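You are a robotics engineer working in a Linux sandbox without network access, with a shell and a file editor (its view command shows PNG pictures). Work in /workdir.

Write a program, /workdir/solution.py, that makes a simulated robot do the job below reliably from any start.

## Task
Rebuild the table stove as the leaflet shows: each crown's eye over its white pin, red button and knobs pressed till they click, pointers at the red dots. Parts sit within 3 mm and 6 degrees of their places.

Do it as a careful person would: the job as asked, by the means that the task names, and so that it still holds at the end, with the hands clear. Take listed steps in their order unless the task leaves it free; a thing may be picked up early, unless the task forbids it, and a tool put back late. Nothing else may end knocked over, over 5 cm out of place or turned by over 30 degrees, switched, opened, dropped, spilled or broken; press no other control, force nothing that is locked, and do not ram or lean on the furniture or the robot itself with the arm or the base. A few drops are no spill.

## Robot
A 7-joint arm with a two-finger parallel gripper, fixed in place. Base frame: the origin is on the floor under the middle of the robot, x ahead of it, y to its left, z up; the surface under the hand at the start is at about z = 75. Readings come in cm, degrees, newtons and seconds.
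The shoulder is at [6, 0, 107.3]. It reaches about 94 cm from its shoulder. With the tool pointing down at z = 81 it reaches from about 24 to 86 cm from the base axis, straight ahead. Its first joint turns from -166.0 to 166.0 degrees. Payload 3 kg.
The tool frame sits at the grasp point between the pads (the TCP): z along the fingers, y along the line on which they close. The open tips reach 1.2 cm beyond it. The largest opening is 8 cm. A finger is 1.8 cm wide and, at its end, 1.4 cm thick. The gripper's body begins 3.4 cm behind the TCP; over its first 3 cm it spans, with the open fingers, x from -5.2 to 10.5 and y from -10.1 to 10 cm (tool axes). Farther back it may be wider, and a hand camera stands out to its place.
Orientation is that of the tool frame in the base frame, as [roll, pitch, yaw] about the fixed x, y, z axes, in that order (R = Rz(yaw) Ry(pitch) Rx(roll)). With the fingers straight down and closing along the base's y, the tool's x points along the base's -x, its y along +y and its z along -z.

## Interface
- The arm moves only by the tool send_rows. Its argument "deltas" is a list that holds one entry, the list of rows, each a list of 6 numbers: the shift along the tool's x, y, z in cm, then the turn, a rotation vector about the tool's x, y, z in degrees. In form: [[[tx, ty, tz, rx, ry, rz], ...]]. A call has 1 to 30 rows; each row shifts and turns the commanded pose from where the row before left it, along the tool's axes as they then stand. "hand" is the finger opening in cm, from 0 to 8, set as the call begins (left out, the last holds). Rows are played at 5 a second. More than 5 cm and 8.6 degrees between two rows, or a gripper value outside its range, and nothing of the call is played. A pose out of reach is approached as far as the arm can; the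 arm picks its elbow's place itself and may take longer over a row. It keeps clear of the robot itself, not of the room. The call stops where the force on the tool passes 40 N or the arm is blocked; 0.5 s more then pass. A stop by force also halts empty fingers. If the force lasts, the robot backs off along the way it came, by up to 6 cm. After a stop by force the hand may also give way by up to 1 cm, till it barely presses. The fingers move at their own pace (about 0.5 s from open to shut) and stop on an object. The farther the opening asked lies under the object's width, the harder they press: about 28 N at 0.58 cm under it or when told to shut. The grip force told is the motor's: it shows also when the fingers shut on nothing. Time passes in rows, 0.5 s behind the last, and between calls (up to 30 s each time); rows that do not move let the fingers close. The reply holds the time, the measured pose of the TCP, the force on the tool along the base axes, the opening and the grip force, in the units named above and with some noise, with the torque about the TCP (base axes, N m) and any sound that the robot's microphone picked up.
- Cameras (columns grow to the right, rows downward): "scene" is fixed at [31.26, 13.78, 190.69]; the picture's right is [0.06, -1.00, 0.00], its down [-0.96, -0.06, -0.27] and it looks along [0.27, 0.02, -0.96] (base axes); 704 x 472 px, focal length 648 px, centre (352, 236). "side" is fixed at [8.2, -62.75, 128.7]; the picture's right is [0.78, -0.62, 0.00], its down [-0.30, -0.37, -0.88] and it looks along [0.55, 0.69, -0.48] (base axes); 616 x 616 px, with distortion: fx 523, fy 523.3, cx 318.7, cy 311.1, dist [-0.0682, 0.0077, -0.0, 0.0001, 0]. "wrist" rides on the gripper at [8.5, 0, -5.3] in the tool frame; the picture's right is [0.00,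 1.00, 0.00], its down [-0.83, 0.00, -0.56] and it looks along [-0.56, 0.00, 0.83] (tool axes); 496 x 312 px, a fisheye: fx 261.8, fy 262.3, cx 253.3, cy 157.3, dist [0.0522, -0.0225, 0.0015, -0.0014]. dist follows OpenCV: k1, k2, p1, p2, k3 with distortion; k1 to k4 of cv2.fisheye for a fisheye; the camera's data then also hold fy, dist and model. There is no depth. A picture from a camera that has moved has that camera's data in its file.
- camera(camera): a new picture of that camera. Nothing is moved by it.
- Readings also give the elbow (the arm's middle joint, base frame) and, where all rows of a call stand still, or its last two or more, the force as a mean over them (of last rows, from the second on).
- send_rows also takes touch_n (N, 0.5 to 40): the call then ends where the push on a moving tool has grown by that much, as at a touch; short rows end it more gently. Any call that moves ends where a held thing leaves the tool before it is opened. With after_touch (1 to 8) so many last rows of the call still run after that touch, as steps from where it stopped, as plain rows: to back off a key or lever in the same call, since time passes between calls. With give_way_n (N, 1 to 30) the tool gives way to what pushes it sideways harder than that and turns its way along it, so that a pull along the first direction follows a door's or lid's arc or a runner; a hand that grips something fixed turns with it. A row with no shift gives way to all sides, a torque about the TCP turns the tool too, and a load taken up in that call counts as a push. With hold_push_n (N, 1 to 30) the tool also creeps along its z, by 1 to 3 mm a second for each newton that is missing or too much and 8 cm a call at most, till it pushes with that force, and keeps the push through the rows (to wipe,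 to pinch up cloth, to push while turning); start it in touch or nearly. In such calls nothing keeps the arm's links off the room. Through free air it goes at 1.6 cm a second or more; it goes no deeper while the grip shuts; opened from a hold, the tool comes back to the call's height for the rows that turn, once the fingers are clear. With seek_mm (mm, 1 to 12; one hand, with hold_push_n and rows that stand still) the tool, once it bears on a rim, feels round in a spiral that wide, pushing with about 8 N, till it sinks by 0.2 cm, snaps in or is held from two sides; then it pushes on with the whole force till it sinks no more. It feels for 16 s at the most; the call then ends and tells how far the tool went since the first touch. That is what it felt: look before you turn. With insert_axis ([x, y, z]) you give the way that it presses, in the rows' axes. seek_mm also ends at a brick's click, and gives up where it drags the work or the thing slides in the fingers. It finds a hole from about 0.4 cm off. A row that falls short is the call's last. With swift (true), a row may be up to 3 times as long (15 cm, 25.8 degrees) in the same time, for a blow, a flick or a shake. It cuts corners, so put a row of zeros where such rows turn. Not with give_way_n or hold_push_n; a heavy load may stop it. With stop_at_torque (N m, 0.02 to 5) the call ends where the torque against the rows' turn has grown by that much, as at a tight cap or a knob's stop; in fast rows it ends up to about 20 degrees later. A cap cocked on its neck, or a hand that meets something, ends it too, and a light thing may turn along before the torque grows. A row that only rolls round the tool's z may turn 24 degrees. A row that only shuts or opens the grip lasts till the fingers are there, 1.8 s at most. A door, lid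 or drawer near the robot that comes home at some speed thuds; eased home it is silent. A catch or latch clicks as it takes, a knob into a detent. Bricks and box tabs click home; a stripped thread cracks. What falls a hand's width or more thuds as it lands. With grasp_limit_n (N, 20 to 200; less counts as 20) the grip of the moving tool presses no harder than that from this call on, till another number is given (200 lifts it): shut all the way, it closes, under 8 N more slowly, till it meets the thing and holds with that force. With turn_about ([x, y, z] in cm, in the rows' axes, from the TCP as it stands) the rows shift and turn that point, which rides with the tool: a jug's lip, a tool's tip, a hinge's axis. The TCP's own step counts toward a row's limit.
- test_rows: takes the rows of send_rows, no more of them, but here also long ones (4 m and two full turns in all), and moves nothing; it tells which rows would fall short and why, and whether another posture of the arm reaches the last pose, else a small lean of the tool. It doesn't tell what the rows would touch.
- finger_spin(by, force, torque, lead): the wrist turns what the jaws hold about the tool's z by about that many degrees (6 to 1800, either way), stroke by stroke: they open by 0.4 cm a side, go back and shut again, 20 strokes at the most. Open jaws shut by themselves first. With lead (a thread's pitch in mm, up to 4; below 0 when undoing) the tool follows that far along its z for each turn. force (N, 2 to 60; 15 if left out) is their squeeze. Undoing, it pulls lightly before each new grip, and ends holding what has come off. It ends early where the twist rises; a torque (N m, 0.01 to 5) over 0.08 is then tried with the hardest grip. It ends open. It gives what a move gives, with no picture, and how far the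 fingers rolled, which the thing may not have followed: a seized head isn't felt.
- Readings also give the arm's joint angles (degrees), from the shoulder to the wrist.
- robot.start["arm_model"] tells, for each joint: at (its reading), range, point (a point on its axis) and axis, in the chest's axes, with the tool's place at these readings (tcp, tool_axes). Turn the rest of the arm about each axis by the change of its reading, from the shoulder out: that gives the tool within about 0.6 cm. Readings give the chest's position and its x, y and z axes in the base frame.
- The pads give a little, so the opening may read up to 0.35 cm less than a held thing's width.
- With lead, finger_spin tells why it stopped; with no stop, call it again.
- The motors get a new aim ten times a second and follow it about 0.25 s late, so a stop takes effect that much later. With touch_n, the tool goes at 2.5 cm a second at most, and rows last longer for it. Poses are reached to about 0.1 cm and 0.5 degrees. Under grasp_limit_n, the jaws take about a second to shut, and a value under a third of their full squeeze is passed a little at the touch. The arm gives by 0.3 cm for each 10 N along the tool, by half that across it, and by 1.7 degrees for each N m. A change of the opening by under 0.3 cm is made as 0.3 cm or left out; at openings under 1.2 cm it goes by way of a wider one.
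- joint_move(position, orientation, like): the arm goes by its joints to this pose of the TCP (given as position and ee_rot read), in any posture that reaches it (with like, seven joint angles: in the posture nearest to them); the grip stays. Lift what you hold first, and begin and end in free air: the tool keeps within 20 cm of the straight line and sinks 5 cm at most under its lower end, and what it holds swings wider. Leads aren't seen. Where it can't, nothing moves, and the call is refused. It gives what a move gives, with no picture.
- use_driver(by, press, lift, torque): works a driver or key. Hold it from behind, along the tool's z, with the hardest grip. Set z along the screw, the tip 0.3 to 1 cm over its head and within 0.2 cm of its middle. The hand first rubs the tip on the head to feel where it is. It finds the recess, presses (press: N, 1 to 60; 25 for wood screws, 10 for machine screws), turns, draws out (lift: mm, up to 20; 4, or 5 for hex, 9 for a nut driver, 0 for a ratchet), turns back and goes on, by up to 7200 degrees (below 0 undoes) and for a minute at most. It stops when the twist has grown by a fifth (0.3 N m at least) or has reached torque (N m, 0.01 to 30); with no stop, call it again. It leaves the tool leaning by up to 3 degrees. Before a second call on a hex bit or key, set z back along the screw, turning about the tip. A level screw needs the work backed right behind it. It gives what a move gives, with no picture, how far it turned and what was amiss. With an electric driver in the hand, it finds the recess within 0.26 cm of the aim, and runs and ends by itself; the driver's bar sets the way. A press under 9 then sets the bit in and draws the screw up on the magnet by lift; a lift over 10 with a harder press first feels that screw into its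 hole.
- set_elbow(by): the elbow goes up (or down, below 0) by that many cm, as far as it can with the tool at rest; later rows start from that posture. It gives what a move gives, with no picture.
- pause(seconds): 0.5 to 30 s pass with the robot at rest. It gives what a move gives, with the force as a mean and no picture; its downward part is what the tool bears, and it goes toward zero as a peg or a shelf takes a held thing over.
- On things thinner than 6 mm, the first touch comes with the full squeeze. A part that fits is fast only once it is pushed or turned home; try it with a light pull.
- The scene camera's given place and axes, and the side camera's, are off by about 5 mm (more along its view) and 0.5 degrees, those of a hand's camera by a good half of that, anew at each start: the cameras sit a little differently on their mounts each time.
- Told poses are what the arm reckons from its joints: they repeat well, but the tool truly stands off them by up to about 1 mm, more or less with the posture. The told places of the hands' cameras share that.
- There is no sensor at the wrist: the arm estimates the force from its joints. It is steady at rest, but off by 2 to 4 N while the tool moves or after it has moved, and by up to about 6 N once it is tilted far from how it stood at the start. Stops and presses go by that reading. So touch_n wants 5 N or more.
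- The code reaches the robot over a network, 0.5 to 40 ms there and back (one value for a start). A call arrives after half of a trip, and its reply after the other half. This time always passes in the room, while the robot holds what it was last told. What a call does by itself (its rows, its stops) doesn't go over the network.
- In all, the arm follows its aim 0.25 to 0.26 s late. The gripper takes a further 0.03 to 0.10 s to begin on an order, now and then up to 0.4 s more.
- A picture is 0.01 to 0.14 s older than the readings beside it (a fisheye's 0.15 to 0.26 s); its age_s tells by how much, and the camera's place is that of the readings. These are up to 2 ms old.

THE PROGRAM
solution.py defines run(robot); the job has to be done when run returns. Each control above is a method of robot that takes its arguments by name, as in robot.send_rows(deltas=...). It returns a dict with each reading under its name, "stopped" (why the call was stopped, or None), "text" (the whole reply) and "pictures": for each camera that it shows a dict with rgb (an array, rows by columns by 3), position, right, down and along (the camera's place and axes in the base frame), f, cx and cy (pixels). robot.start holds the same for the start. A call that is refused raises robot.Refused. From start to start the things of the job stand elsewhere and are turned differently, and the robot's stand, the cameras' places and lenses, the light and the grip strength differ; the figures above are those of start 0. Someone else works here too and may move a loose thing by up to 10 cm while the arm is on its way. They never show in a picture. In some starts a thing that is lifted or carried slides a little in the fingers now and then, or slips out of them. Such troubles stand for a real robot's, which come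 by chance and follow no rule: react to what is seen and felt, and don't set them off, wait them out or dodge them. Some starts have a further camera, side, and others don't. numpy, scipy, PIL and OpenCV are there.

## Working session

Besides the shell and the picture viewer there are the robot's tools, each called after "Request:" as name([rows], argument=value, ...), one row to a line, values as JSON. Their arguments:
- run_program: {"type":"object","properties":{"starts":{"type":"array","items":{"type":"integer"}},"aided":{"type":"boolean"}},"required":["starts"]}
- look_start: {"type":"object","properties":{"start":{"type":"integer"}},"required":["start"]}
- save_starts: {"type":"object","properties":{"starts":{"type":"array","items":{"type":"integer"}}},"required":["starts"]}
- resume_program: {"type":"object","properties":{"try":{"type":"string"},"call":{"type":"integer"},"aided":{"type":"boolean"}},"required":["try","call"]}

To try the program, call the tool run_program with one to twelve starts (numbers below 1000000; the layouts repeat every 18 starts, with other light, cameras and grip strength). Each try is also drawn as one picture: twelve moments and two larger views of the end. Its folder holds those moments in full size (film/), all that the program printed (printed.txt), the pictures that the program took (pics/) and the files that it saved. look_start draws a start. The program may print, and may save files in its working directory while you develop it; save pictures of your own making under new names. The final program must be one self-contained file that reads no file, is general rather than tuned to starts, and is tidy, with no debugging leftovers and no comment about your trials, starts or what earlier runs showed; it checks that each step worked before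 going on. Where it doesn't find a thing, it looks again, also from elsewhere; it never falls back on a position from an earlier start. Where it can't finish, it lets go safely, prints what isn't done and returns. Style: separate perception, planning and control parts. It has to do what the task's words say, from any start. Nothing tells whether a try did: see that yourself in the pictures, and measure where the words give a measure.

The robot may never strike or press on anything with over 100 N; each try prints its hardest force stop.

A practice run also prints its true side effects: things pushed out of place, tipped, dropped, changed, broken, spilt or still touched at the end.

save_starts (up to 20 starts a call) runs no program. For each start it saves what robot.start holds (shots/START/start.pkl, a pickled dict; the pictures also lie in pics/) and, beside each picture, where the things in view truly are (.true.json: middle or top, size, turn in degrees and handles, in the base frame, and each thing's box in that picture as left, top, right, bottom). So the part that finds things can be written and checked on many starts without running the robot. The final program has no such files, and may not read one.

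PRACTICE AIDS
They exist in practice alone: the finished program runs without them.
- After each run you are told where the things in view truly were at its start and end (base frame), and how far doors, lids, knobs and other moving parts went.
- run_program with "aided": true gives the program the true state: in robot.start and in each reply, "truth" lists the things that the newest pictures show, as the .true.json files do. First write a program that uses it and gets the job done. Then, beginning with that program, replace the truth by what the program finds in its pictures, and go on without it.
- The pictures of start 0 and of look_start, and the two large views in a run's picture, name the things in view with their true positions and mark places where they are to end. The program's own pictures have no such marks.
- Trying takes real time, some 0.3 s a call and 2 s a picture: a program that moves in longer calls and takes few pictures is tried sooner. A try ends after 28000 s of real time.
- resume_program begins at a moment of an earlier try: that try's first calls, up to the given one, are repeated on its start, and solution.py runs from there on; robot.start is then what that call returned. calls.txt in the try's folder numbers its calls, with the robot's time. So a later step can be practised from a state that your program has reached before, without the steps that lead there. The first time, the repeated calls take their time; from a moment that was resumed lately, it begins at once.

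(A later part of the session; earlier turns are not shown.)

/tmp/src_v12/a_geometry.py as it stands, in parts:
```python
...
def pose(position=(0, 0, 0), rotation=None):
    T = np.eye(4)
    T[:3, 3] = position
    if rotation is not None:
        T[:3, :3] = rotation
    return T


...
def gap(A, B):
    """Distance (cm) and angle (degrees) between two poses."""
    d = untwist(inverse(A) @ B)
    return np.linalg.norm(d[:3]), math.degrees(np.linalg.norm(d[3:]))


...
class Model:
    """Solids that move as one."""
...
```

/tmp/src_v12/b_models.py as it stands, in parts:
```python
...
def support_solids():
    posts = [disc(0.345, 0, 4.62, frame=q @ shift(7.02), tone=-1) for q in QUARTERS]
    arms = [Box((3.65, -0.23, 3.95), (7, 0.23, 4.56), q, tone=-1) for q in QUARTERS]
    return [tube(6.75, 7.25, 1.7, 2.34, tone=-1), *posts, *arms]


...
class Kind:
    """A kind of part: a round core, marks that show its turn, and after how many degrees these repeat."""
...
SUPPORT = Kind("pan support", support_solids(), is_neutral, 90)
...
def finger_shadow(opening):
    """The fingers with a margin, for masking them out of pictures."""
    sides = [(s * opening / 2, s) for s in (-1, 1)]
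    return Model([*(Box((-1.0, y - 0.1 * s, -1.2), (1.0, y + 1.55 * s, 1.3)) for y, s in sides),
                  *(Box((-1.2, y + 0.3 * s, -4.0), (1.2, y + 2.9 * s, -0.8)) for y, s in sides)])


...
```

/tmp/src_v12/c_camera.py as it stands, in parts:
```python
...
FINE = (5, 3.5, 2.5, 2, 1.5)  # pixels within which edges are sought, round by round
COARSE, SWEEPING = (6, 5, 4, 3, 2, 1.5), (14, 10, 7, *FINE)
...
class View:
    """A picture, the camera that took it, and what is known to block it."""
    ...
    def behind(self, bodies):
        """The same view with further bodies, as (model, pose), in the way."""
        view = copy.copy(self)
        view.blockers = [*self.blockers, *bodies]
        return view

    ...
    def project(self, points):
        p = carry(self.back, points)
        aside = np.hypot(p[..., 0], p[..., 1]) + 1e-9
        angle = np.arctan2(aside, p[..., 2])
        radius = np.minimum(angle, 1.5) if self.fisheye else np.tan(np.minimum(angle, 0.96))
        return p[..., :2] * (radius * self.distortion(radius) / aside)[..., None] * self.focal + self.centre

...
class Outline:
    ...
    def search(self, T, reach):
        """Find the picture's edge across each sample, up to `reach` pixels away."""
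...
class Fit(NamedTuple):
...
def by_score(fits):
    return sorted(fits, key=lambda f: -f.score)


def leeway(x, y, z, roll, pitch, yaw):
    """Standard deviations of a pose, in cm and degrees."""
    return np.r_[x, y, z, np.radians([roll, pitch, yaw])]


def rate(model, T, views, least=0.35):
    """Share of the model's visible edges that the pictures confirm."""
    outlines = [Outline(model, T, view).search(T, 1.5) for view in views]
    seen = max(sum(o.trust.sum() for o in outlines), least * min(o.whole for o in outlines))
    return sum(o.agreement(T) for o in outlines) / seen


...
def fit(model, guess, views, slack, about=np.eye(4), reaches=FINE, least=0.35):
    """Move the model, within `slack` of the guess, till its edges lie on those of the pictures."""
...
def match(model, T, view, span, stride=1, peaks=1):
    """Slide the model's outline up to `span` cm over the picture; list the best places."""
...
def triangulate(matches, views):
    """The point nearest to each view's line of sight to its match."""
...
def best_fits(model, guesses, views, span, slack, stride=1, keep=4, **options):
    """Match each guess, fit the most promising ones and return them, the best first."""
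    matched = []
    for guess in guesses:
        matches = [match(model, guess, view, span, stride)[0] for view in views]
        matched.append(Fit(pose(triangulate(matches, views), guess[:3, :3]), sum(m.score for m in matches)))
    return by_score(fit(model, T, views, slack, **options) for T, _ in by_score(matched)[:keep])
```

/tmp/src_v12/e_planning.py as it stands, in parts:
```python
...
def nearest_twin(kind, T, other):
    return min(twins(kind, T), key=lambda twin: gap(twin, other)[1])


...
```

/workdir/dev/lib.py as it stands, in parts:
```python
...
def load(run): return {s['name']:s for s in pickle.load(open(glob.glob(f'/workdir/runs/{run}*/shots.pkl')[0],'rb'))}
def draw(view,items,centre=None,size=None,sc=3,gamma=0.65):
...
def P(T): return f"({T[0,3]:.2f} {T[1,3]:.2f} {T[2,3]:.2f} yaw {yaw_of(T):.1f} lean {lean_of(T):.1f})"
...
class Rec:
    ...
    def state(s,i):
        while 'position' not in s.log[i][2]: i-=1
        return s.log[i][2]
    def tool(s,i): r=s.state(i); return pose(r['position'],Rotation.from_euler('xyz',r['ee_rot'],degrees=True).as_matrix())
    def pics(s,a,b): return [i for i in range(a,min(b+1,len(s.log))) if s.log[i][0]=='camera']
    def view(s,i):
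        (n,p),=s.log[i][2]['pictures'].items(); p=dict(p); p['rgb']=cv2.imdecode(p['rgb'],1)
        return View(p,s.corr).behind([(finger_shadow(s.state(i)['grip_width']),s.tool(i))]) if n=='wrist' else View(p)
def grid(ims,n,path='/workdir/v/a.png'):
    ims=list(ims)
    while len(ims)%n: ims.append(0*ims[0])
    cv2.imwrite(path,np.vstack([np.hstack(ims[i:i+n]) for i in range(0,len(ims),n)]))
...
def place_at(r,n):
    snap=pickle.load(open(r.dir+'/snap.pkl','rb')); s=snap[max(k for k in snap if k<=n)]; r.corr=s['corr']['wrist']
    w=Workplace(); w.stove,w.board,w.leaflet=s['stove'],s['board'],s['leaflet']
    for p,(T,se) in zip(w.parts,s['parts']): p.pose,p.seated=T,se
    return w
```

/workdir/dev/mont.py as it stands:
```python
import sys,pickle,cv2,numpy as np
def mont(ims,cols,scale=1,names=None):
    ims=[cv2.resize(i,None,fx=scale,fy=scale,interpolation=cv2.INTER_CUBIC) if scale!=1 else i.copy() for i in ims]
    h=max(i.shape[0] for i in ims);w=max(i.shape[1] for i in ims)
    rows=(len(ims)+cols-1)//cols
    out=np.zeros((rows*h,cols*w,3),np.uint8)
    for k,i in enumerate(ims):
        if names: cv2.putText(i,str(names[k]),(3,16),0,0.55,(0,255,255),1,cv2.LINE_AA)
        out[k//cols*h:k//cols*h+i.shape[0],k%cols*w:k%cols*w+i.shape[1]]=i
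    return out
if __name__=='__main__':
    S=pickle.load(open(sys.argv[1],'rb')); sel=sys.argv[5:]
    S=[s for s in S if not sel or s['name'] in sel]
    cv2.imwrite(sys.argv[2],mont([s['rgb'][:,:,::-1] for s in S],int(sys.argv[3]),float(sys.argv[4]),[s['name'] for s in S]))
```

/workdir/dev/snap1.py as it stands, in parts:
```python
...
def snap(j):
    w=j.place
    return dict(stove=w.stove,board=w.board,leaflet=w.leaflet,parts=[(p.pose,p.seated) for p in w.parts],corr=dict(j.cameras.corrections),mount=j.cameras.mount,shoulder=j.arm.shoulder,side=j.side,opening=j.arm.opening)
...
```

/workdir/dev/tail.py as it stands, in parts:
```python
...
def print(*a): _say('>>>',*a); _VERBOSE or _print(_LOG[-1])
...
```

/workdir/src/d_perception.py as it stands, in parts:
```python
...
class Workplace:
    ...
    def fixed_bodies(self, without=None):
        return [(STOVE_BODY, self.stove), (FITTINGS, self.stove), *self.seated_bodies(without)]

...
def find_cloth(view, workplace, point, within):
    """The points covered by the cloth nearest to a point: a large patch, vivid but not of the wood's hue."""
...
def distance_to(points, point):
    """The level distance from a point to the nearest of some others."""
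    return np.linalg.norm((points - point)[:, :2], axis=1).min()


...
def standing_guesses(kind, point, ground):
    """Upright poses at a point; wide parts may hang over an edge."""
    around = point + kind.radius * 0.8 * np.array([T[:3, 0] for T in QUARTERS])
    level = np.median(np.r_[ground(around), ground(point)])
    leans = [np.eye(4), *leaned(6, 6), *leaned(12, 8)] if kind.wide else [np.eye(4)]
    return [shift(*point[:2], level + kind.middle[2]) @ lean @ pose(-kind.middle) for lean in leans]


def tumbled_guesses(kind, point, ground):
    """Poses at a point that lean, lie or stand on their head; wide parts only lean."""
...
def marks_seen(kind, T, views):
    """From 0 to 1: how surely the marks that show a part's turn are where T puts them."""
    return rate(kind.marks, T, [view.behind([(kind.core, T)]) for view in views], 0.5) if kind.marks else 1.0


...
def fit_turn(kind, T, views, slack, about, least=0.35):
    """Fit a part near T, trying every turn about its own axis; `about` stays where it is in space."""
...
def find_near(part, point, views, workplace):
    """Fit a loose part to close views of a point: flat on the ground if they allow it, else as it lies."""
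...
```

```bash
cd /workdir; export OMP_NUM_THREADS=1 OPENBLAS_NUM_THREADS=1; cat > dev/t109.py <<'E'
exec(open('dev/lib.py').read())
# collect support examine cases
runs=sorted(d for d in os.listdir('runs') if os.path.exists(f'runs/{d}/snap.pkl') and os.path.exists(f'runs/{d}/rec.pkl') and int(d[:3])>=50)
cases=[]
for run in runs:
    L=open(f'runs/{run}/log.txt').read().split('\n'); todo=[]
    for i,l in enumerate(L):
        m=re.match(r'#(\d+) t\d+ examine (left|right) pan support at \[(.*?)\] -> (\w+)',l)
        if m:
            sc=[float(re.search(r'score (\S+)',x).group(1)) for x in L[max(0,i-5):i] if x.startswith('#'+m.group(1)+' ') and 'identify' in x]
            if sc and max(sc)<0.52: todo.append((int(m.group(1)),m.group(2),np.array(m.group(3).split(),float),m.group(4),max(sc)))
    if not todo: continue
    try: r=Rec(run)
    except Exception as e: print(run,e); continue
    for n,side,pt,ok,sc in todo[:14]:
        try: w=place_at(r,n)
        except Exception as e: print(run,n,e); continue
        ids=r.pics(max(1,n-12),n)[-2:]
        raw=[(r.log[i][2]['pictures'].get('wrist'),r.state(i)['grip_width'],r.tool(i)) for i in ids]
        if any(x[0] is None for x in raw): continue
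        cases.append(dict(run=run,n=n,k=6+(side=='right'),pt=pt,ok=ok,sc=sc,raw=raw,corr=r.corr,stove=w.stove,board=w.board,leaflet=w.leaflet,parts=[(p.pose,p.seated) for p in w.parts]))
pickle.dump(cases,open('/tmp/supcases.pkl','wb')); print(len(cases))
E
time python dev/t109.py
cat >> dev/lib.py <<'E'
def case(c):
    w=Workplace(); w.stove,w.board,w.leaflet=c['stove'],c['board'],c['leaflet']
    for p,(T,se) in zip(w.parts,c['parts']): p.pose,p.seated=T,se
    p=w.parts[c['k']]
    views=[View({**pic,'rgb':cv2.imdecode(pic['rgb'],1)},c['corr']).behind([(finger_shadow(g),tool)]).behind(w.fixed_bodies(p)) for pic,g,tool in c['raw']]
    return w,p,views
E
cat > dev/t110.py <<'E'
exec(open('dev/lib.py').read())
cases=pickle.load(open('/tmp/supcases.pkl','rb'))
sol=support_solids()
for s in sol: s.tone=0
M0=Model(sol); slack=leeway(1,1,0.5,4,4,8); about=pose(SUPPORT.middle)
out=[]
for c in cases[int(sys.argv[1])::2]:
    w,p,views=case(c)
    f=find_near(p,c['pt'],views,w)
    gs=[f.pose]+([p.pose] if p.pose is not None and gap(p.pose,f.pose)[0]<5 else [])
    a=by_score(fit(SUPPORT.model,g,views,slack,about,SWEEPING) for g in gs)[0]
    b=by_score(fit(M0,g,views,slack,about,SWEEPING) for g in gs)[0]
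    b1=fit(M0,f.pose,views,slack,about,SWEEPING)
    d=gap(nearest_twin(SUPPORT,b.pose,f.pose),f.pose)
    print(c['run'],c['n'],c['ok'],c['sc'],f'old {f.score:.2f} notone {rate(M0,f.pose,views):.2f} | sweep {a.score:.2f} | notone sweep {b.score:.2f} ({b1.score:.2f}) moved {d[0]:.2f} {d[1]:.1f} marks {marks_seen(SUPPORT,b.pose,views):.2f}',P(b.pose),flush=True)
E
(python dev/t110.py 0 > /tmp/o0 2>&1 &  python dev/t110.py 1 > /tmp/o1 2>&1; wait); cat /tmp/o0 /tmp/o1 | sort
```

```text
056_start25 17 max() iterable argument is empty
057_start25 17 max() iterable argument is empty
057_start25 78 max() iterable argument is empty
058_start43 64 max() iterable argument is empty
058_start43 120 max() iterable argument is empty
058_start43 198 max() iterable argument is empty
059_start61 64 max() iterable argument is empty
060_start79 109 max() iterable argument is empty
46
050_start7 100 True 0.47 old 0.47 notone 0.63 | sweep 0.58 | notone sweep 0.63 (0.63) moved 0.01 0.1 marks 0.51 (40.32 51.71 75.08 yaw -45.2 lean 0.2)
050_start7 49 True 0.5 old 0.50 notone 0.64 | sweep 0.61 | notone sweep 0.64 (0.64) moved 0.00 0.0 marks 0.56 (40.32 51.73 75.09 yaw 134.8 lean 0.1)
050_start7 75 True 0.49 old 0.49 notone 0.64 | sweep 0.58 | notone sweep 0.64 (0.64) moved 0.01 0.1 marks 0.50 (40.32 51.73 75.10 yaw -45.3 lean 0.1)
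051_start7 147 False 0.06 old 0.02 notone 0.06 | sweep 0.05 | notone sweep 0.07 (0.07) moved 0.45 2.6 marks 0.04 (30.39 51.37 74.96 yaw 0.5 lean 16.1)
051_start7 90 True 0.48 old 0.47 notone 0.58 | sweep 0.47 | notone sweep 0.58 (0.58) moved 0.00 0.0 marks 0.42 (27.49 52.16 74.22 yaw 90.2 lean 14.3)
052_start7 177 False 0.13 old 0.08 notone 0.11 | sweep 0.09 | notone sweep 0.13 (0.13) moved 0.32 2.0 marks 0.08 (28.73 50.23 77.00 yaw -0.9 lean 16.4)
052_start7 49 True 0.51 old 0.49 notone 0.64 | sweep 0.61 | notone sweep 0.64 (0.64) moved 0.00 0.0 marks 0.56 (40.32 51.81 75.10 yaw 134.9 lean 0.1)
052_start7 92 True 0.47 old 0.46 notone 0.58 | sweep 0.46 | notone sweep 0.58 (0.58) moved 0.00 0.0 marks 0.42 (27.33 52.21 74.23 yaw 90.3 lean 15.0)
053_start19 355 True 0.45 old 0.49 notone 0.60 | sweep 0.49 | notone sweep 0.60 (0.60) moved 0.00 0.1 marks 0.41 (27.47 -25.84 74.07 yaw -179.3 lean 12.4)
053_start19 397 True 0.51 old 0.51 notone 0.64 | sweep 0.51 | notone sweep 0.64 (0.64) moved 0.01 0.1 marks 0.48 (27.81 -25.45 74.13 yaw 0.0 lean 11.8)
053_start20 372 True 0.48 old 0.48 notone 0.64 | sweep 0.48 | notone sweep 0.64 (0.64) moved 0.01 0.1 marks 0.43 (32.19 -30.71 74.05 yaw -179.4 lean 12.8)
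053_start25 521 False 0.07 old 0.07 notone 0.09 | sweep 0.08 | notone sweep 0.10 (0.10) moved 0.43 8.5 marks 0.04 (65.51 -26.34 77.11 yaw 2.6 lean 16.3)
054_start25 320 True 0.48 old 0.48 notone 0.61 | sweep 0.48 | notone sweep 0.61 (0.61) moved 0.01 0.1 marks 0.44 (27.55 52.74 74.37 yaw 90.0 lean 17.1)
054_start25 409 False 0.06 old 0.02 notone 0.08 | sweep 0.07 | notone sweep 0.07 (0.07) moved 0.60 4.0 marks 0.04 (30.63 51.77 75.11 yaw -1.1 lean 20.3)
055_start25 363 False 0.08 old 0.03 notone 0.08 | sweep 0.07 | notone sweep 0.10 (0.10) moved 0.71 6.0 marks 0.04 (30.41 54.54 73.88 yaw 1.6 lean 16.8)
055_start25 483 False 0.22 old 0.18 notone 0.22 | sweep 0.43 | notone sweep 0.35 (0.35) moved 0.46 3.7 marks 0.15 (27.96 49.69 74.05 yaw 3.1 lean 12.0)
055_start25 495 True 0.49 old 0.48 notone 0.66 | sweep 0.48 | notone sweep 0.66 (0.66) moved 0.02 0.1 marks 0.44 (28.06 49.61 74.13 yaw 0.2 lean 12.1)
055_start25 543 False 0.06 old 0.03 notone 0.08 | sweep 0.06 | notone sweep 0.10 (0.10) moved 0.41 7.2 marks 0.03 (31.18 49.04 75.10 yaw 0.6 lean 9.5)
055_start25 555 False 0.32 old 0.32 notone 0.36 | sweep 0.31 | notone sweep 0.36 (0.36) moved 0.13 1.3 marks 0.30 (38.09 53.48 75.17 yaw 84.9 lean 1.3)
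055_start25 715 False 0.12 old 0.03 notone 0.10 | sweep 0.07 | notone sweep 0.11 (0.11) moved 0.44 5.4 marks 0.04 (53.44 64.85 76.27 yaw -0.1 lean 17.0)
055_start25 746 False 0.13 old 0.06 notone 0.08 | sweep 0.06 | notone sweep 0.07 (0.07) moved 0.17 0.9 marks 0.04 (79.71 16.44 76.06 yaw 1.0 lean 10.6)
055_start25 758 False 0.09 old 0.05 notone 0.08 | sweep 0.08 | notone sweep 0.12 (0.12) moved 1.20 17.1 marks 0.05 (57.78 0.73 80.15 yaw -90.6 lean 18.6)
055_start25 777 False 0.05 old 0.01 notone 0.07 | sweep 0.07 | notone sweep 0.09 (0.09) moved 0.87 9.2 marks 0.02 (40.53 -40.01 74.26 yaw 0.2 lean 9.2)
055_start25 783 False 0.08 old 0.02 notone 0.15 | sweep 0.13 | notone sweep 0.16 (0.16) moved 0.16 2.2 marks 0.09 (89.15 -17.99 74.86 yaw -3.0 lean 2.2)
055_start25 792 False 0.11 old 0.04 notone 0.10 | sweep 0.08 | notone sweep 0.11 (0.11) moved 0.65 5.9 marks 0.04 (52.74 63.48 78.34 yaw -1.2 lean 20.8)
055_start25 813 False 0.09 old 0.04 notone 0.13 | sweep 0.08 | notone sweep 0.12 (0.12) moved 0.13 2.2 marks 0.07 (92.57 -3.83 75.05 yaw -1.2 lean 1.6)
055_start25 819 False 0.07 old 0.06 notone 0.08 | sweep 0.06 | notone sweep 0.08 (0.08) moved 0.31 4.7 marks 0.03 (54.54 33.01 86.01 yaw 3.8 lean 8.4)
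055_start25 831 False 0.07 old 0.05 notone 0.08 | sweep 0.06 | notone sweep 0.09 (0.09) moved 0.28 1.6 marks 0.04 (49.90 -12.31 87.25 yaw 1.6 lean 12.7)
055_start43 357 True 0.51 old 0.51 notone 0.57 | sweep 0.51 | notone sweep 0.57 (0.57) moved 0.00 0.1 marks 0.43 (27.40 52.18 74.08 yaw -6.4 lean 13.5)
055_start79 281 True 0.51 old 0.50 notone 0.63 | sweep 0.59 | notone sweep 0.63 (0.63) moved 0.00 0.0 marks 0.53 (40.53 52.10 75.16 yaw 135.1 lean 0.2)
061_start37 357 True 0.47 old 0.47 notone 0.64 | sweep 0.47 | notone sweep 0.64 (0.64) moved 0.02 0.1 marks 0.43 (27.50 -26.56 74.20 yaw -1.8 lean 12.8)
061_start37 379 True 0.48 old 0.48 notone 0.64 | sweep 0.48 | notone sweep 0.64 (0.64) moved 0.02 0.1 marks 0.44 (27.49 -26.52 74.19 yaw -1.5 lean 12.8)
061_start55 360 True 0.48 old 0.52 notone 0.62 | sweep 0.52 | notone sweep 0.62 (0.62) moved 0.01 0.1 marks 0.46 (27.27 -25.86 74.15 yaw -179.9 lean 13.3)
061_start55 406 True 0.51 old 0.51 notone 0.61 | sweep 0.51 | notone sweep 0.61 (0.61) moved 0.01 0.0 marks 0.50 (27.68 -25.71 74.19 yaw 3.5 lean 12.4)
061_start97 421 False 0.28 old 0.03 notone 0.08 | sweep 0.14 | notone sweep 0.18 (0.18) moved 1.16 9.5 marks 0.08 (27.73 48.41 74.56 yaw 3.0 lean 9.1)
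062_start38 209 False 0.06 old 0.01 notone 0.10 | sweep 0.06 | notone sweep 0.10 (0.10) moved 0.41 4.4 marks 0.05 (44.33 51.43 76.24 yaw 3.0 lean 13.4)
062_start38 333 True 0.46 old 0.51 notone 0.65 | sweep 0.51 | notone sweep 0.65 (0.65) moved 0.00 0.1 marks 0.46 (32.45 -30.91 74.09 yaw 179.5 lean 12.3)
063_start109 355 True 0.44 old 0.48 notone 0.58 | sweep 0.48 | notone sweep 0.58 (0.58) moved 0.01 0.1 marks 0.41 (27.48 -25.83 74.25 yaw -0.1 lean 13.2)
063_start110 412 True 0.49 old 0.57 notone 0.67 | sweep 0.57 | notone sweep 0.67 (0.67) moved 0.00 0.1 marks 0.48 (32.21 -30.53 74.12 yaw 179.7 lean 13.6)
063_start115 336 True 0.51 old 0.51 notone 0.63 | sweep 0.51 | notone sweep 0.63 (0.63) moved 0.01 0.1 marks 0.43 (27.24 52.71 74.44 yaw 178.9 lean 18.8)
063_start115 423 False 0.16 old 0.16 notone 0.20 | sweep 0.15 | notone sweep 0.38 (0.38) moved 0.40 5.3 marks 0.23 (27.66 49.99 74.07 yaw 1.1 lean 11.5)
064_start125 244 False 0.1 old 0.07 notone 0.10 | sweep 0.10 | notone sweep 0.14 (0.14) moved 0.50 3.9 marks 0.07 (74.62 55.13 76.53 yaw -2.6 lean 14.8)
065_start127 452 True 0.44 old 0.44 notone 0.61 | sweep 0.44 | notone sweep 0.62 (0.62) moved 0.01 0.2 marks 0.43 (27.54 -26.03 74.13 yaw 177.5 lean 12.3)
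066_start145 427 True 0.47 old 0.47 notone 0.64 | sweep 0.47 | notone sweep 0.64 (0.64) moved 0.01 0.1 marks 0.44 (27.49 -25.70 74.16 yaw -0.7 lean 13.5)
066_start146 471 True 0.48 old 0.48 notone 0.66 | sweep 0.48 | notone sweep 0.66 (0.66) moved 0.01 0.1 marks 0.44 (32.35 -31.01 74.08 yaw 0.7 lean 13.7)
066_start151 423 False 0.32 old 0.30 notone 0.33 | sweep 0.51 | notone sweep 0.69 (0.69) moved 0.86 3.7 marks 0.49 (28.01 52.85 74.20 yaw 0.1 lean 11.1)
real	0m1.758s
user	0m1.171s
sys	0m0.483s
```

```bash
cd /workdir; export OMP_NUM_THREADS=1 OPENBLAS_NUM_THREADS=1; cat > dev/t111.py <<'E'
exec(open('dev/lib.py').read())
cases=pickle.load(open('/tmp/supcases.pkl','rb'))
sol=support_solids()
for s in sol: s.tone=0
PLAIN=Kind("pan support",sol,is_neutral,90); slack=leeway(1,1,0.5,4,4,8); about=pose(SUPPORT.middle)
pick=[c for c in cases if (c['run'],c['n']) in [('055_start25',483),('061_start97',421),('063_start115',423),('066_start151',423),('055_start25',555),('053_start19',355),('063_start109',355),('052_start7',92),('050_start7',49),('054_start25',409),('055_start25',363),('051_start7',147)]]
ims=[]
for c in pick[int(sys.argv[1])::2]:
    w,p,views=case(c); res=[]
    for name,kind,reaches in (('tone fine',SUPPORT,FINE),('plain fine',PLAIN,FINE),('tone sweep',SUPPORT,SWEEPING),('plain sweep',PLAIN,SWEEPING)):
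        row=[]
        for dx,dy in ((0,0),(1.5,0),(-1.5,0),(0,1.5),(0,-1.5)):
            pt=c['pt']+[dx,dy,0]
            fits=best_fits(kind.core,tumbled_guesses(kind,pt,w.ground),views,3.5,slack,2,8,about=about,reaches=reaches)
            f=by_score(fit_turn(kind,f.pose,views,slack,about) for f in fits[:3])[0]
            row.append(round(float(rate(PLAIN.model,f.pose,views)),2))
        res.append(f'{name} {row}')
    print(c['run'],c['n'],' | '.join(res),flush=True)
E
time (python dev/t111.py 0 > /tmp/o0 2>&1 &  python dev/t111.py 1 > /tmp/o1 2>&1; wait); cat /tmp/o0 /tmp/o1 | sort
```

```text
050_start7 49 tone fine [0.64, 0.64, 0.64, 0.64, 0.64] | plain fine [0.64, 0.64, 0.64, 0.64, 0.64] | tone sweep [0.64, 0.64, 0.64, 0.64, 0.64] | plain sweep [0.64, 0.64, 0.64, 0.64, 0.64]
051_start7 147 tone fine [0.11, 0.11, 0.1, 0.1, 0.11] | plain fine [0.1, 0.11, 0.09, 0.11, 0.11] | tone sweep [0.12, 0.11, 0.11, 0.12, 0.11] | plain sweep [0.12, 0.11, 0.11, 0.12, 0.1]
052_start7 92 tone fine [0.26, 0.18, 0.57, 0.26, 0.22] | plain fine [0.24, 0.19, 0.3, 0.27, 0.22] | tone sweep [0.58, 0.17, 0.58, 0.58, 0.22] | plain sweep [0.58, 0.19, 0.58, 0.58, 0.26]
053_start19 355 tone fine [0.6, 0.6, 0.6, 0.6, 0.28] | plain fine [0.6, 0.6, 0.61, 0.6, 0.2] | tone sweep [0.6, 0.6, 0.6, 0.6, 0.6] | plain sweep [0.6, 0.6, 0.6, 0.6, 0.26]
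054_start25 409 tone fine [0.11, 0.13, 0.12, 0.11, 0.13] | plain fine [0.16, 0.13, 0.11, 0.12, 0.17] | tone sweep [0.11, 0.13, 0.11, 0.11, 0.12] | plain sweep [0.16, 0.14, 0.11, 0.12, 0.13]
055_start25 363 tone fine [0.11, 0.19, 0.13, 0.24, 0.12] | plain fine [0.12, 0.16, 0.14, 0.17, 0.11] | tone sweep [0.19, 0.7, 0.14, 0.24, 0.13] | plain sweep [0.18, 0.23, 0.14, 0.21, 0.13]
055_start25 483 tone fine [0.21, 0.16, 0.52, 0.2, 0.29] | plain fine [0.21, 0.17, 0.23, 0.22, 0.27] | tone sweep [0.3, 0.23, 0.53, 0.54, 0.53] | plain sweep [0.29, 0.2, 0.53, 0.31, 0.31]
055_start25 555 tone fine [0.36, 0.36, 0.36, 0.36, 0.31] | plain fine [0.36, 0.36, 0.36, 0.34, 0.29] | tone sweep [0.31, 0.31, 0.31, 0.36, 0.31] | plain sweep [0.36, 0.36, 0.36, 0.34, 0.3]
061_start97 421 tone fine [0.36, 0.77, 0.24, 0.14, 0.77] | plain fine [0.28, 0.29, 0.23, 0.15, 0.77] | tone sweep [0.77, 0.77, 0.77, 0.23, 0.77] | plain sweep [0.77, 0.77, 0.77, 0.27, 0.77]
063_start109 355 tone fine [0.58, 0.58, 0.58, 0.58, 0.58] | plain fine [0.58, 0.58, 0.58, 0.58, 0.35] | tone sweep [0.58, 0.58, 0.58, 0.58, 0.58] | plain sweep [0.58, 0.58, 0.58, 0.58, 0.58]
063_start115 423 tone fine [0.18, 0.2, 0.2, 0.19, 0.19] | plain fine [0.21, 0.2, 0.19, 0.18, 0.2] | tone sweep [0.19, 0.2, 0.2, 0.18, 0.2] | plain sweep [0.21, 0.21, 0.21, 0.22, 0.21]
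066_start151 423 tone fine [0.33, 0.39, 0.33, 0.4, 0.39] | plain fine [0.36, 0.68, 0.29, 0.36, 0.28] | tone sweep [0.34, 0.34, 0.34, 0.35, 0.35] | plain sweep [0.36, 0.69, 0.37, 0.69, 0.37]
real	5m48.484s
user	11m27.866s
sys	0m0.179s
```

```bash
cd /workdir; export OMP_NUM_THREADS=1 OPENBLAS_NUM_THREADS=1; cat > dev/t112.py <<'E'
exec(open('dev/lib.py').read())
cases=pickle.load(open('/tmp/supcases.pkl','rb'))
sol=support_solids()
for s in sol: s.tone=0
PLAIN=Kind("pan support",sol,is_neutral,90); slack=leeway(1,1,0.5,4,4,8); about=pose(SUPPORT.middle)
pick=[c for c in cases if (c['run'],c['n']) in [('055_start25',483),('061_start97',421),('063_start115',423),('066_start151',423),('053_start19',355),('052_start7',92),('055_start25',363),('055_start25',555)]]
def matched(model,guess,views,span,stride):
    ms=[match(model,guess,v,span,stride)[0] for v in views]
    return Fit(pose(triangulate(ms,views),guess[:3,:3]),sum(m.score for m in ms))
for c in pick[int(sys.argv[1])::2]:
    w,p,views=case(c); res={}
    for dx,dy in ((0,0),(1.5,0),(-1.5,0),(0,1.5),(0,-1.5)):
        pt=c['pt']+[dx,dy,0]
        t=time.time()
        m1=by_score(matched(SUPPORT.core,g,views,4.5,2) for g in standing_guesses(SUPPORT,pt,w.ground))
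        m2=by_score(matched(SUPPORT.core,f.pose,views,1.5,1) for f in m1[:6])
        for name,ms in(('one',m1),('two',m2)):
          for kn,kind in(('tone',SUPPORT),('plain',PLAIN)):
            for rn,reaches in(('fine',FINE),('sweep',SWEEPING)):
                fits=by_score(fit(kind.core,f.pose,views,slack,about,reaches) for f in ms[:3])
                f=fit_turn(kind,fits[0].pose,views,slack,about)
                g=fit(PLAIN.model,f.pose,views,slack,about,SWEEPING)
                res.setdefault(f'{name} {kn} {rn}',[]).append(f"{rate(PLAIN.model,f.pose,views):.2f}/{g.score:.2f}")
    for k,v in res.items(): print(c['run'],c['n'],k.ljust(16),' '.join(v),flush=True)
E
time (python dev/t112.py 0 > /tmp/o0 2>&1 &  python dev/t112.py 1 > /tmp/o1 2>&1; wait); cat /tmp/o0 /tmp/o1 | sort
```

```text
052_start7 92 one plain fine   0.32/0.58 0.24/0.41 0.58/0.58 0.58/0.58 0.29/0.32
052_start7 92 one plain sweep  0.58/0.58 0.58/0.58 0.58/0.58 0.58/0.58 0.40/0.58
052_start7 92 one tone fine    0.58/0.58 0.26/0.58 0.58/0.58 0.58/0.58 0.58/0.58
052_start7 92 one tone sweep   0.58/0.58 0.58/0.58 0.58/0.58 0.58/0.58 0.58/0.58
052_start7 92 two plain fine   0.58/0.58 0.40/0.58 0.58/0.58 0.58/0.58 0.33/0.58
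052_start7 92 two plain sweep  0.58/0.58 0.58/0.58 0.58/0.58 0.58/0.58 0.58/0.58
052_start7 92 two tone fine    0.58/0.58 0.58/0.58 0.58/0.58 0.58/0.58 0.58/0.58
052_start7 92 two tone sweep   0.58/0.58 0.58/0.58 0.58/0.58 0.58/0.58 0.58/0.58
053_start19 355 one plain fine   0.60/0.60 0.33/0.60 0.60/0.60 0.60/0.60 0.60/0.60
053_start19 355 one plain sweep  0.60/0.60 0.60/0.60 0.60/0.60 0.60/0.60 0.60/0.60
053_start19 355 one tone fine    0.60/0.60 0.60/0.60 0.60/0.60 0.60/0.60 0.60/0.60
053_start19 355 one tone sweep   0.60/0.60 0.60/0.60 0.60/0.60 0.60/0.60 0.60/0.60
053_start19 355 two plain fine   0.60/0.60 0.60/0.60 0.60/0.60 0.60/0.60 0.60/0.60
053_start19 355 two plain sweep  0.60/0.60 0.60/0.60 0.60/0.60 0.60/0.60 0.60/0.60
053_start19 355 two tone fine    0.60/0.60 0.60/0.60 0.60/0.60 0.60/0.60 0.60/0.60
053_start19 355 two tone sweep   0.60/0.60 0.60/0.60 0.60/0.60 0.60/0.60 0.60/0.60
055_start25 363 one plain fine   0.18/0.22 0.21/0.24 0.14/0.18 0.20/0.20 0.16/0.19
055_start25 363 one plain sweep  0.25/0.23 0.25/0.22 0.18/0.18 0.19/0.24 0.18/0.20
055_start25 363 one tone fine    0.20/0.24 0.20/0.24 0.15/0.18 0.70/0.70 0.14/0.19
055_start25 363 one tone sweep   0.23/0.23 0.70/0.70 0.23/0.22 0.70/0.70 0.19/0.17
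055_start25 363 two plain fine   0.70/0.70 0.70/0.70 0.34/0.70 0.70/0.70 0.24/0.22
055_start25 363 two plain sweep  0.70/0.70 0.70/0.70 0.70/0.70 0.70/0.70 0.41/0.70
055_start25 363 two tone fine    0.70/0.70 0.70/0.70 0.70/0.70 0.70/0.70 0.35/0.70
055_start25 363 two tone sweep   0.70/0.70 0.70/0.70 0.70/0.70 0.70/0.70 0.70/0.70
055_start25 483 one plain fine   0.25/0.31 0.31/0.54 0.53/0.54 0.25/0.32 0.33/0.54
055_start25 483 one plain sweep  0.31/0.54 0.54/0.53 0.54/0.53 0.29/0.32 0.54/0.54
055_start25 483 one tone fine    0.31/0.54 0.31/0.53 0.52/0.54 0.26/0.54 0.53/0.54
055_start25 483 one tone sweep   0.53/0.54 0.53/0.54 0.53/0.54 0.30/0.54 0.53/0.54
055_start25 483 two plain fine   0.24/0.31 0.54/0.53 0.33/0.54 0.28/0.53 0.54/0.54
055_start25 483 two plain sweep  0.54/0.53 0.54/0.54 0.54/0.54 0.54/0.54 0.54/0.54
055_start25 483 two tone fine    0.45/0.54 0.53/0.54 0.30/0.54 0.53/0.53 0.53/0.54
055_start25 483 two tone sweep   0.53/0.54 0.53/0.54 0.53/0.53 0.53/0.54 0.53/0.53
055_start25 555 one plain fine   0.36/0.36 0.36/0.35 0.30/0.30 0.23/0.30 0.28/0.28
055_start25 555 one plain sweep  0.36/0.36 0.36/0.36 0.36/0.35 0.36/0.36 0.29/0.30
055_start25 555 one tone fine    0.36/0.36 0.36/0.36 0.30/0.30 0.36/0.36 0.30/0.30
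055_start25 555 one tone sweep   0.36/0.36 0.31/0.31 0.30/0.30 0.30/0.30 0.30/0.30
055_start25 555 two plain fine   0.36/0.36 0.36/0.35 0.30/0.30 0.30/0.30 0.30/0.30
055_start25 555 two plain sweep  0.32/0.33 0.29/0.30 0.30/0.30 0.32/0.33 0.29/0.32
055_start25 555 two tone fine    0.30/0.30 0.29/0.30 0.30/0.30 0.29/0.30 0.30/0.30
055_start25 555 two tone sweep   0.31/0.31 0.30/0.30 0.30/0.30 0.30/0.30 0.29/0.30
061_start97 421 one plain fine   0.77/0.77 0.27/0.77 0.77/0.77 0.20/0.23 0.77/0.77
061_start97 421 one plain sweep  0.77/0.77 0.77/0.77 0.77/0.77 0.73/0.77 0.77/0.77
061_start97 421 one tone fine    0.77/0.77 0.77/0.77 0.77/0.77 0.24/0.77 0.77/0.77
061_start97 421 one tone sweep   0.77/0.77 0.77/0.77 0.77/0.77 0.77/0.77 0.77/0.77
061_start97 421 two plain fine   0.77/0.77 0.77/0.77 0.77/0.77 0.77/0.77 0.77/0.77
061_start97 421 two plain sweep  0.77/0.77 0.77/0.77 0.77/0.77 0.77/0.77 0.77/0.77
061_start97 421 two tone fine    0.77/0.77 0.77/0.77 0.77/0.77 0.77/0.77 0.77/0.77
061_start97 421 two tone sweep   0.77/0.77 0.77/0.77 0.77/0.77 0.77/0.77 0.77/0.77
063_start115 423 one plain fine   0.15/0.16 0.19/0.20 0.16/0.17 0.16/0.16 0.17/0.16
063_start115 423 one plain sweep  0.19/0.20 0.18/0.17 0.17/0.16 0.18/0.17 0.16/0.17
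063_start115 423 one tone fine    0.14/0.14 0.14/0.16 0.15/0.15 0.15/0.16 0.18/0.20
063_start115 423 one tone sweep   0.18/0.18 0.17/0.16 0.17/0.17 0.15/0.16 0.17/0.17
063_start115 423 two plain fine   0.15/0.17 0.19/0.21 0.16/0.20 0.22/0.26 0.21/0.21
063_start115 423 two plain sweep  0.16/0.17 0.21/0.20 0.19/0.19 0.21/0.22 0.23/0.22
063_start115 423 two tone fine    0.14/0.16 0.21/0.22 0.19/0.18 0.18/0.22 0.20/0.20
063_start115 423 two tone sweep   0.15/0.17 0.16/0.18 0.19/0.18 0.20/0.38 0.20/0.20
066_start151 423 one plain fine   0.36/0.69 0.69/0.69 0.36/0.69 0.69/0.69 0.32/0.69
066_start151 423 one plain sweep  0.69/0.69 0.69/0.69 0.69/0.69 0.69/0.69 0.33/0.69
066_start151 423 one tone fine    0.35/0.69 0.69/0.69 0.33/0.69 0.69/0.69 0.39/0.69
066_start151 423 one tone sweep   0.34/0.69 0.69/0.69 0.33/0.69 0.33/0.69 0.34/0.69
066_start151 423 two plain fine   0.69/0.69 0.69/0.69 0.69/0.69 0.69/0.69 0.69/0.69
066_start151 423 two plain sweep  0.69/0.69 0.69/0.69 0.69/0.69 0.69/0.69 0.69/0.69
066_start151 423 two tone fine    0.69/0.69 0.69/0.69 0.69/0.69 0.69/0.69 0.69/0.69
066_start151 423 two tone sweep   0.69/0.69 0.69/0.69 0.69/0.69 0.69/0.69 0.69/0.69
real	3m0.558s
user	5m54.208s
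sys	0m0.196s
```

```bash
cd /workdir; export OMP_NUM_THREADS=1 OPENBLAS_NUM_THREADS=1; cat > dev/t113.py <<'E'
exec(open('dev/lib.py').read())
cases=pickle.load(open('/tmp/supcases.pkl','rb'))
ims=[]
for c in cases:
    if (c['run'],c['n']) in [('063_start115',423),('055_start25',555),('054_start25',409)]:
        w,p,views=case(c); f=find_near(p,c['pt'],views,w)
        ims+=[draw(v,[(SUPPORT.model,f.pose)],c['pt'],260,sc=2) for v in views]; print(c['run'],c['n'],c['pt'],P(f.pose))
grid(ims,2)
E
python dev/t113.py
```

```text
054_start25 409 [27.7 53.2 76.1] (30.26 51.95 74.68 yaw 0.6 lean 16.9)
055_start25 555 [38.  53.6 77.1] (38.07 53.44 75.05 yaw 85.0 lean 0.0)
063_start115 423 [27.5 52.4 76.1] (27.97 50.21 74.20 yaw -1.5 lean 8.7)
```

View /workdir/v/a.png

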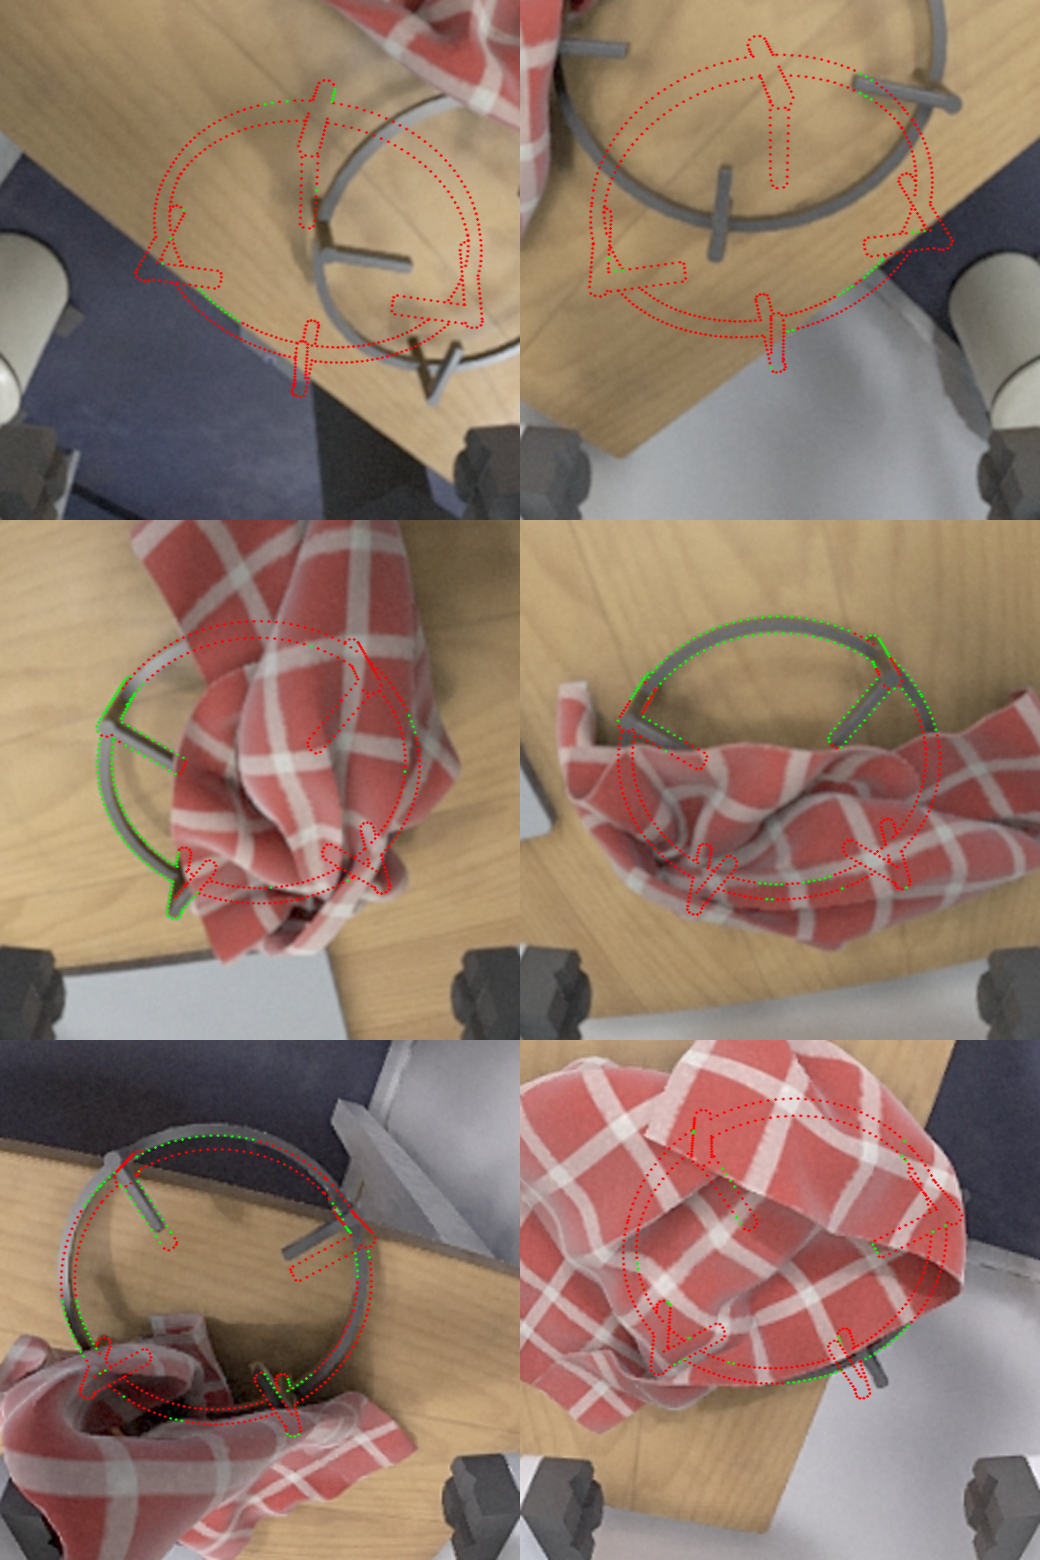

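```bash
cd /workdir; export OMP_NUM_THREADS=1 OPENBLAS_NUM_THREADS=1; grep "^#5[5-8][0-9] " runs/066_start151*/log.txt | cut -c1-200; cat > dev/t114.py <<'E'
exec(open('dev/lib.py').read())
r=Rec('066_start151'); w=place_at(r,575); p=w.parts[7]
ids=r.pics(560,575)[-2:]
m=re.findall(r'#575 t\d+ examine right pan support at \[(.*?)\]',r.txt)[0]; pt=np.array(m.split(),float)
views=[r.view(i).behind(w.fixed_bodies(p)) for i in ids]
f=find_near(p,pt,views,w); p.pose=f.pose; print(ids,f.score,P(f.pose))
ims=[]
for i in ids:
    v=r.view(i); c=find_cloth(v,w,p.middle,40); im=draw(v,[(SUPPORT.model,f.pose)],sc=2)
    if c is not None:
        print(len(c),distance_to(c,p.middle))
        for q in v.project(c): cv2.circle(im,(int(q[0]*2),int(q[1]*2)),1,(255,0,0),-1)
    ims.append(im)
grid(ims,1)
E
python dev/t114.py
```

```text
#552 t885 find_in_hand score 0.80 change [-0.01 0.04 -0.04 | 0.3 0.1 -0.0] width 0.68
#552 t885   fit in track_stove score 0.67 change [0.01 0.05 -0.00 | 0.0 0.0 -0.0]
#556 t890 find_in_hand score 0.79 change [0.01 -0.02 0.01 | -0.1 0.0 -0.1] width 0.68
#556 t890   fit in track_stove score 0.66 change [0.01 -0.01 0.00 | 0.0 0.0 0.0]
#560 t898    ! stopped in row 12: the force on the tool changed by as much  None [62.88, 22.99, 85.73] [-2.4, 1.2, 0.0] 0.68 
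#560 t898 insert left pan support True left [0.03 -0.01 -0.03 | 0.0 0.3 0.3] head 42 lean 4 reach 51.5 bend 34 roll -17 j7 -6.3
#565 t904   fit in track_stove score 0.56 change [-0.03 -0.00 0.01 | 0.0 0.0 -0.2]
#565 t904   turn in sits_well score 0.76 marks 0.54 change [0.04 -0.05 0.03 | -0.2 0.1 -0.0]
#565 t904 sits_well left pan support True 1v [0.04 -0.05 0.03 | -0.2 0.1 -0.0] sight 0.63
#565 t904 advance ==== left pan support True
#567 t909   fit in survey score 0.68 change [0.05 0.02 -0.02 | -0.0 -0.0 0.1]
#567 t909 take_stock right pan support (79.06 55.28 75.30 yaw 0.1 lean 5.7); left knob (72.25 14.12 76.20 yaw 75.4 lean 0.1); right knob (49.75 -12.57 76.20 yaw 177.0 lean 0.2); red button (47.55 -20.
#567 t909 candidates right pan support [[79.3, 55.3, 77.3]]
#575 t931   fit in track_board score 0.85 change [0.06 0.10 -0.00 | -0.0 0.0 -0.2]
#575 t931   identify 2 views score 0.59 marks 0.55 (78.97 55.16 75.74 yaw 0.0 lean 5.8)
#575 t931   fit in find_near score 0.19 change [0.18 0.05 0.13 | 0.5 0.3 -0.1]
#575 t931 examine right pan support at [79.3 55.3 77.3] -> True (78.97 55.16 75.74 yaw 0.0 lean 5.8)
#575 t931 is_home right pan support False
#575 t931 plan_grasp right pan support cost 2.0 [4.74 4.74 4.16 | -35.2 -14.6 -131.2] head 44 lean 25 reach 69.8 bend 32 roll -18
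#580 t938   refit score 0.55 marks 0.51 change [0.03 0.02 -0.00 | -0.1 -0.2 0.1]
#587 t947 find_in_hand score 0.65 change [0.09 -0.01 -0.04 | 0.1 -0.6 -0.1] width 0.66
[571, 575] 0.593423847108625 (78.97 55.16 75.74 yaw 0.0 lean 5.8)
746 8.5870311379946
1055 7.335154886507066
```

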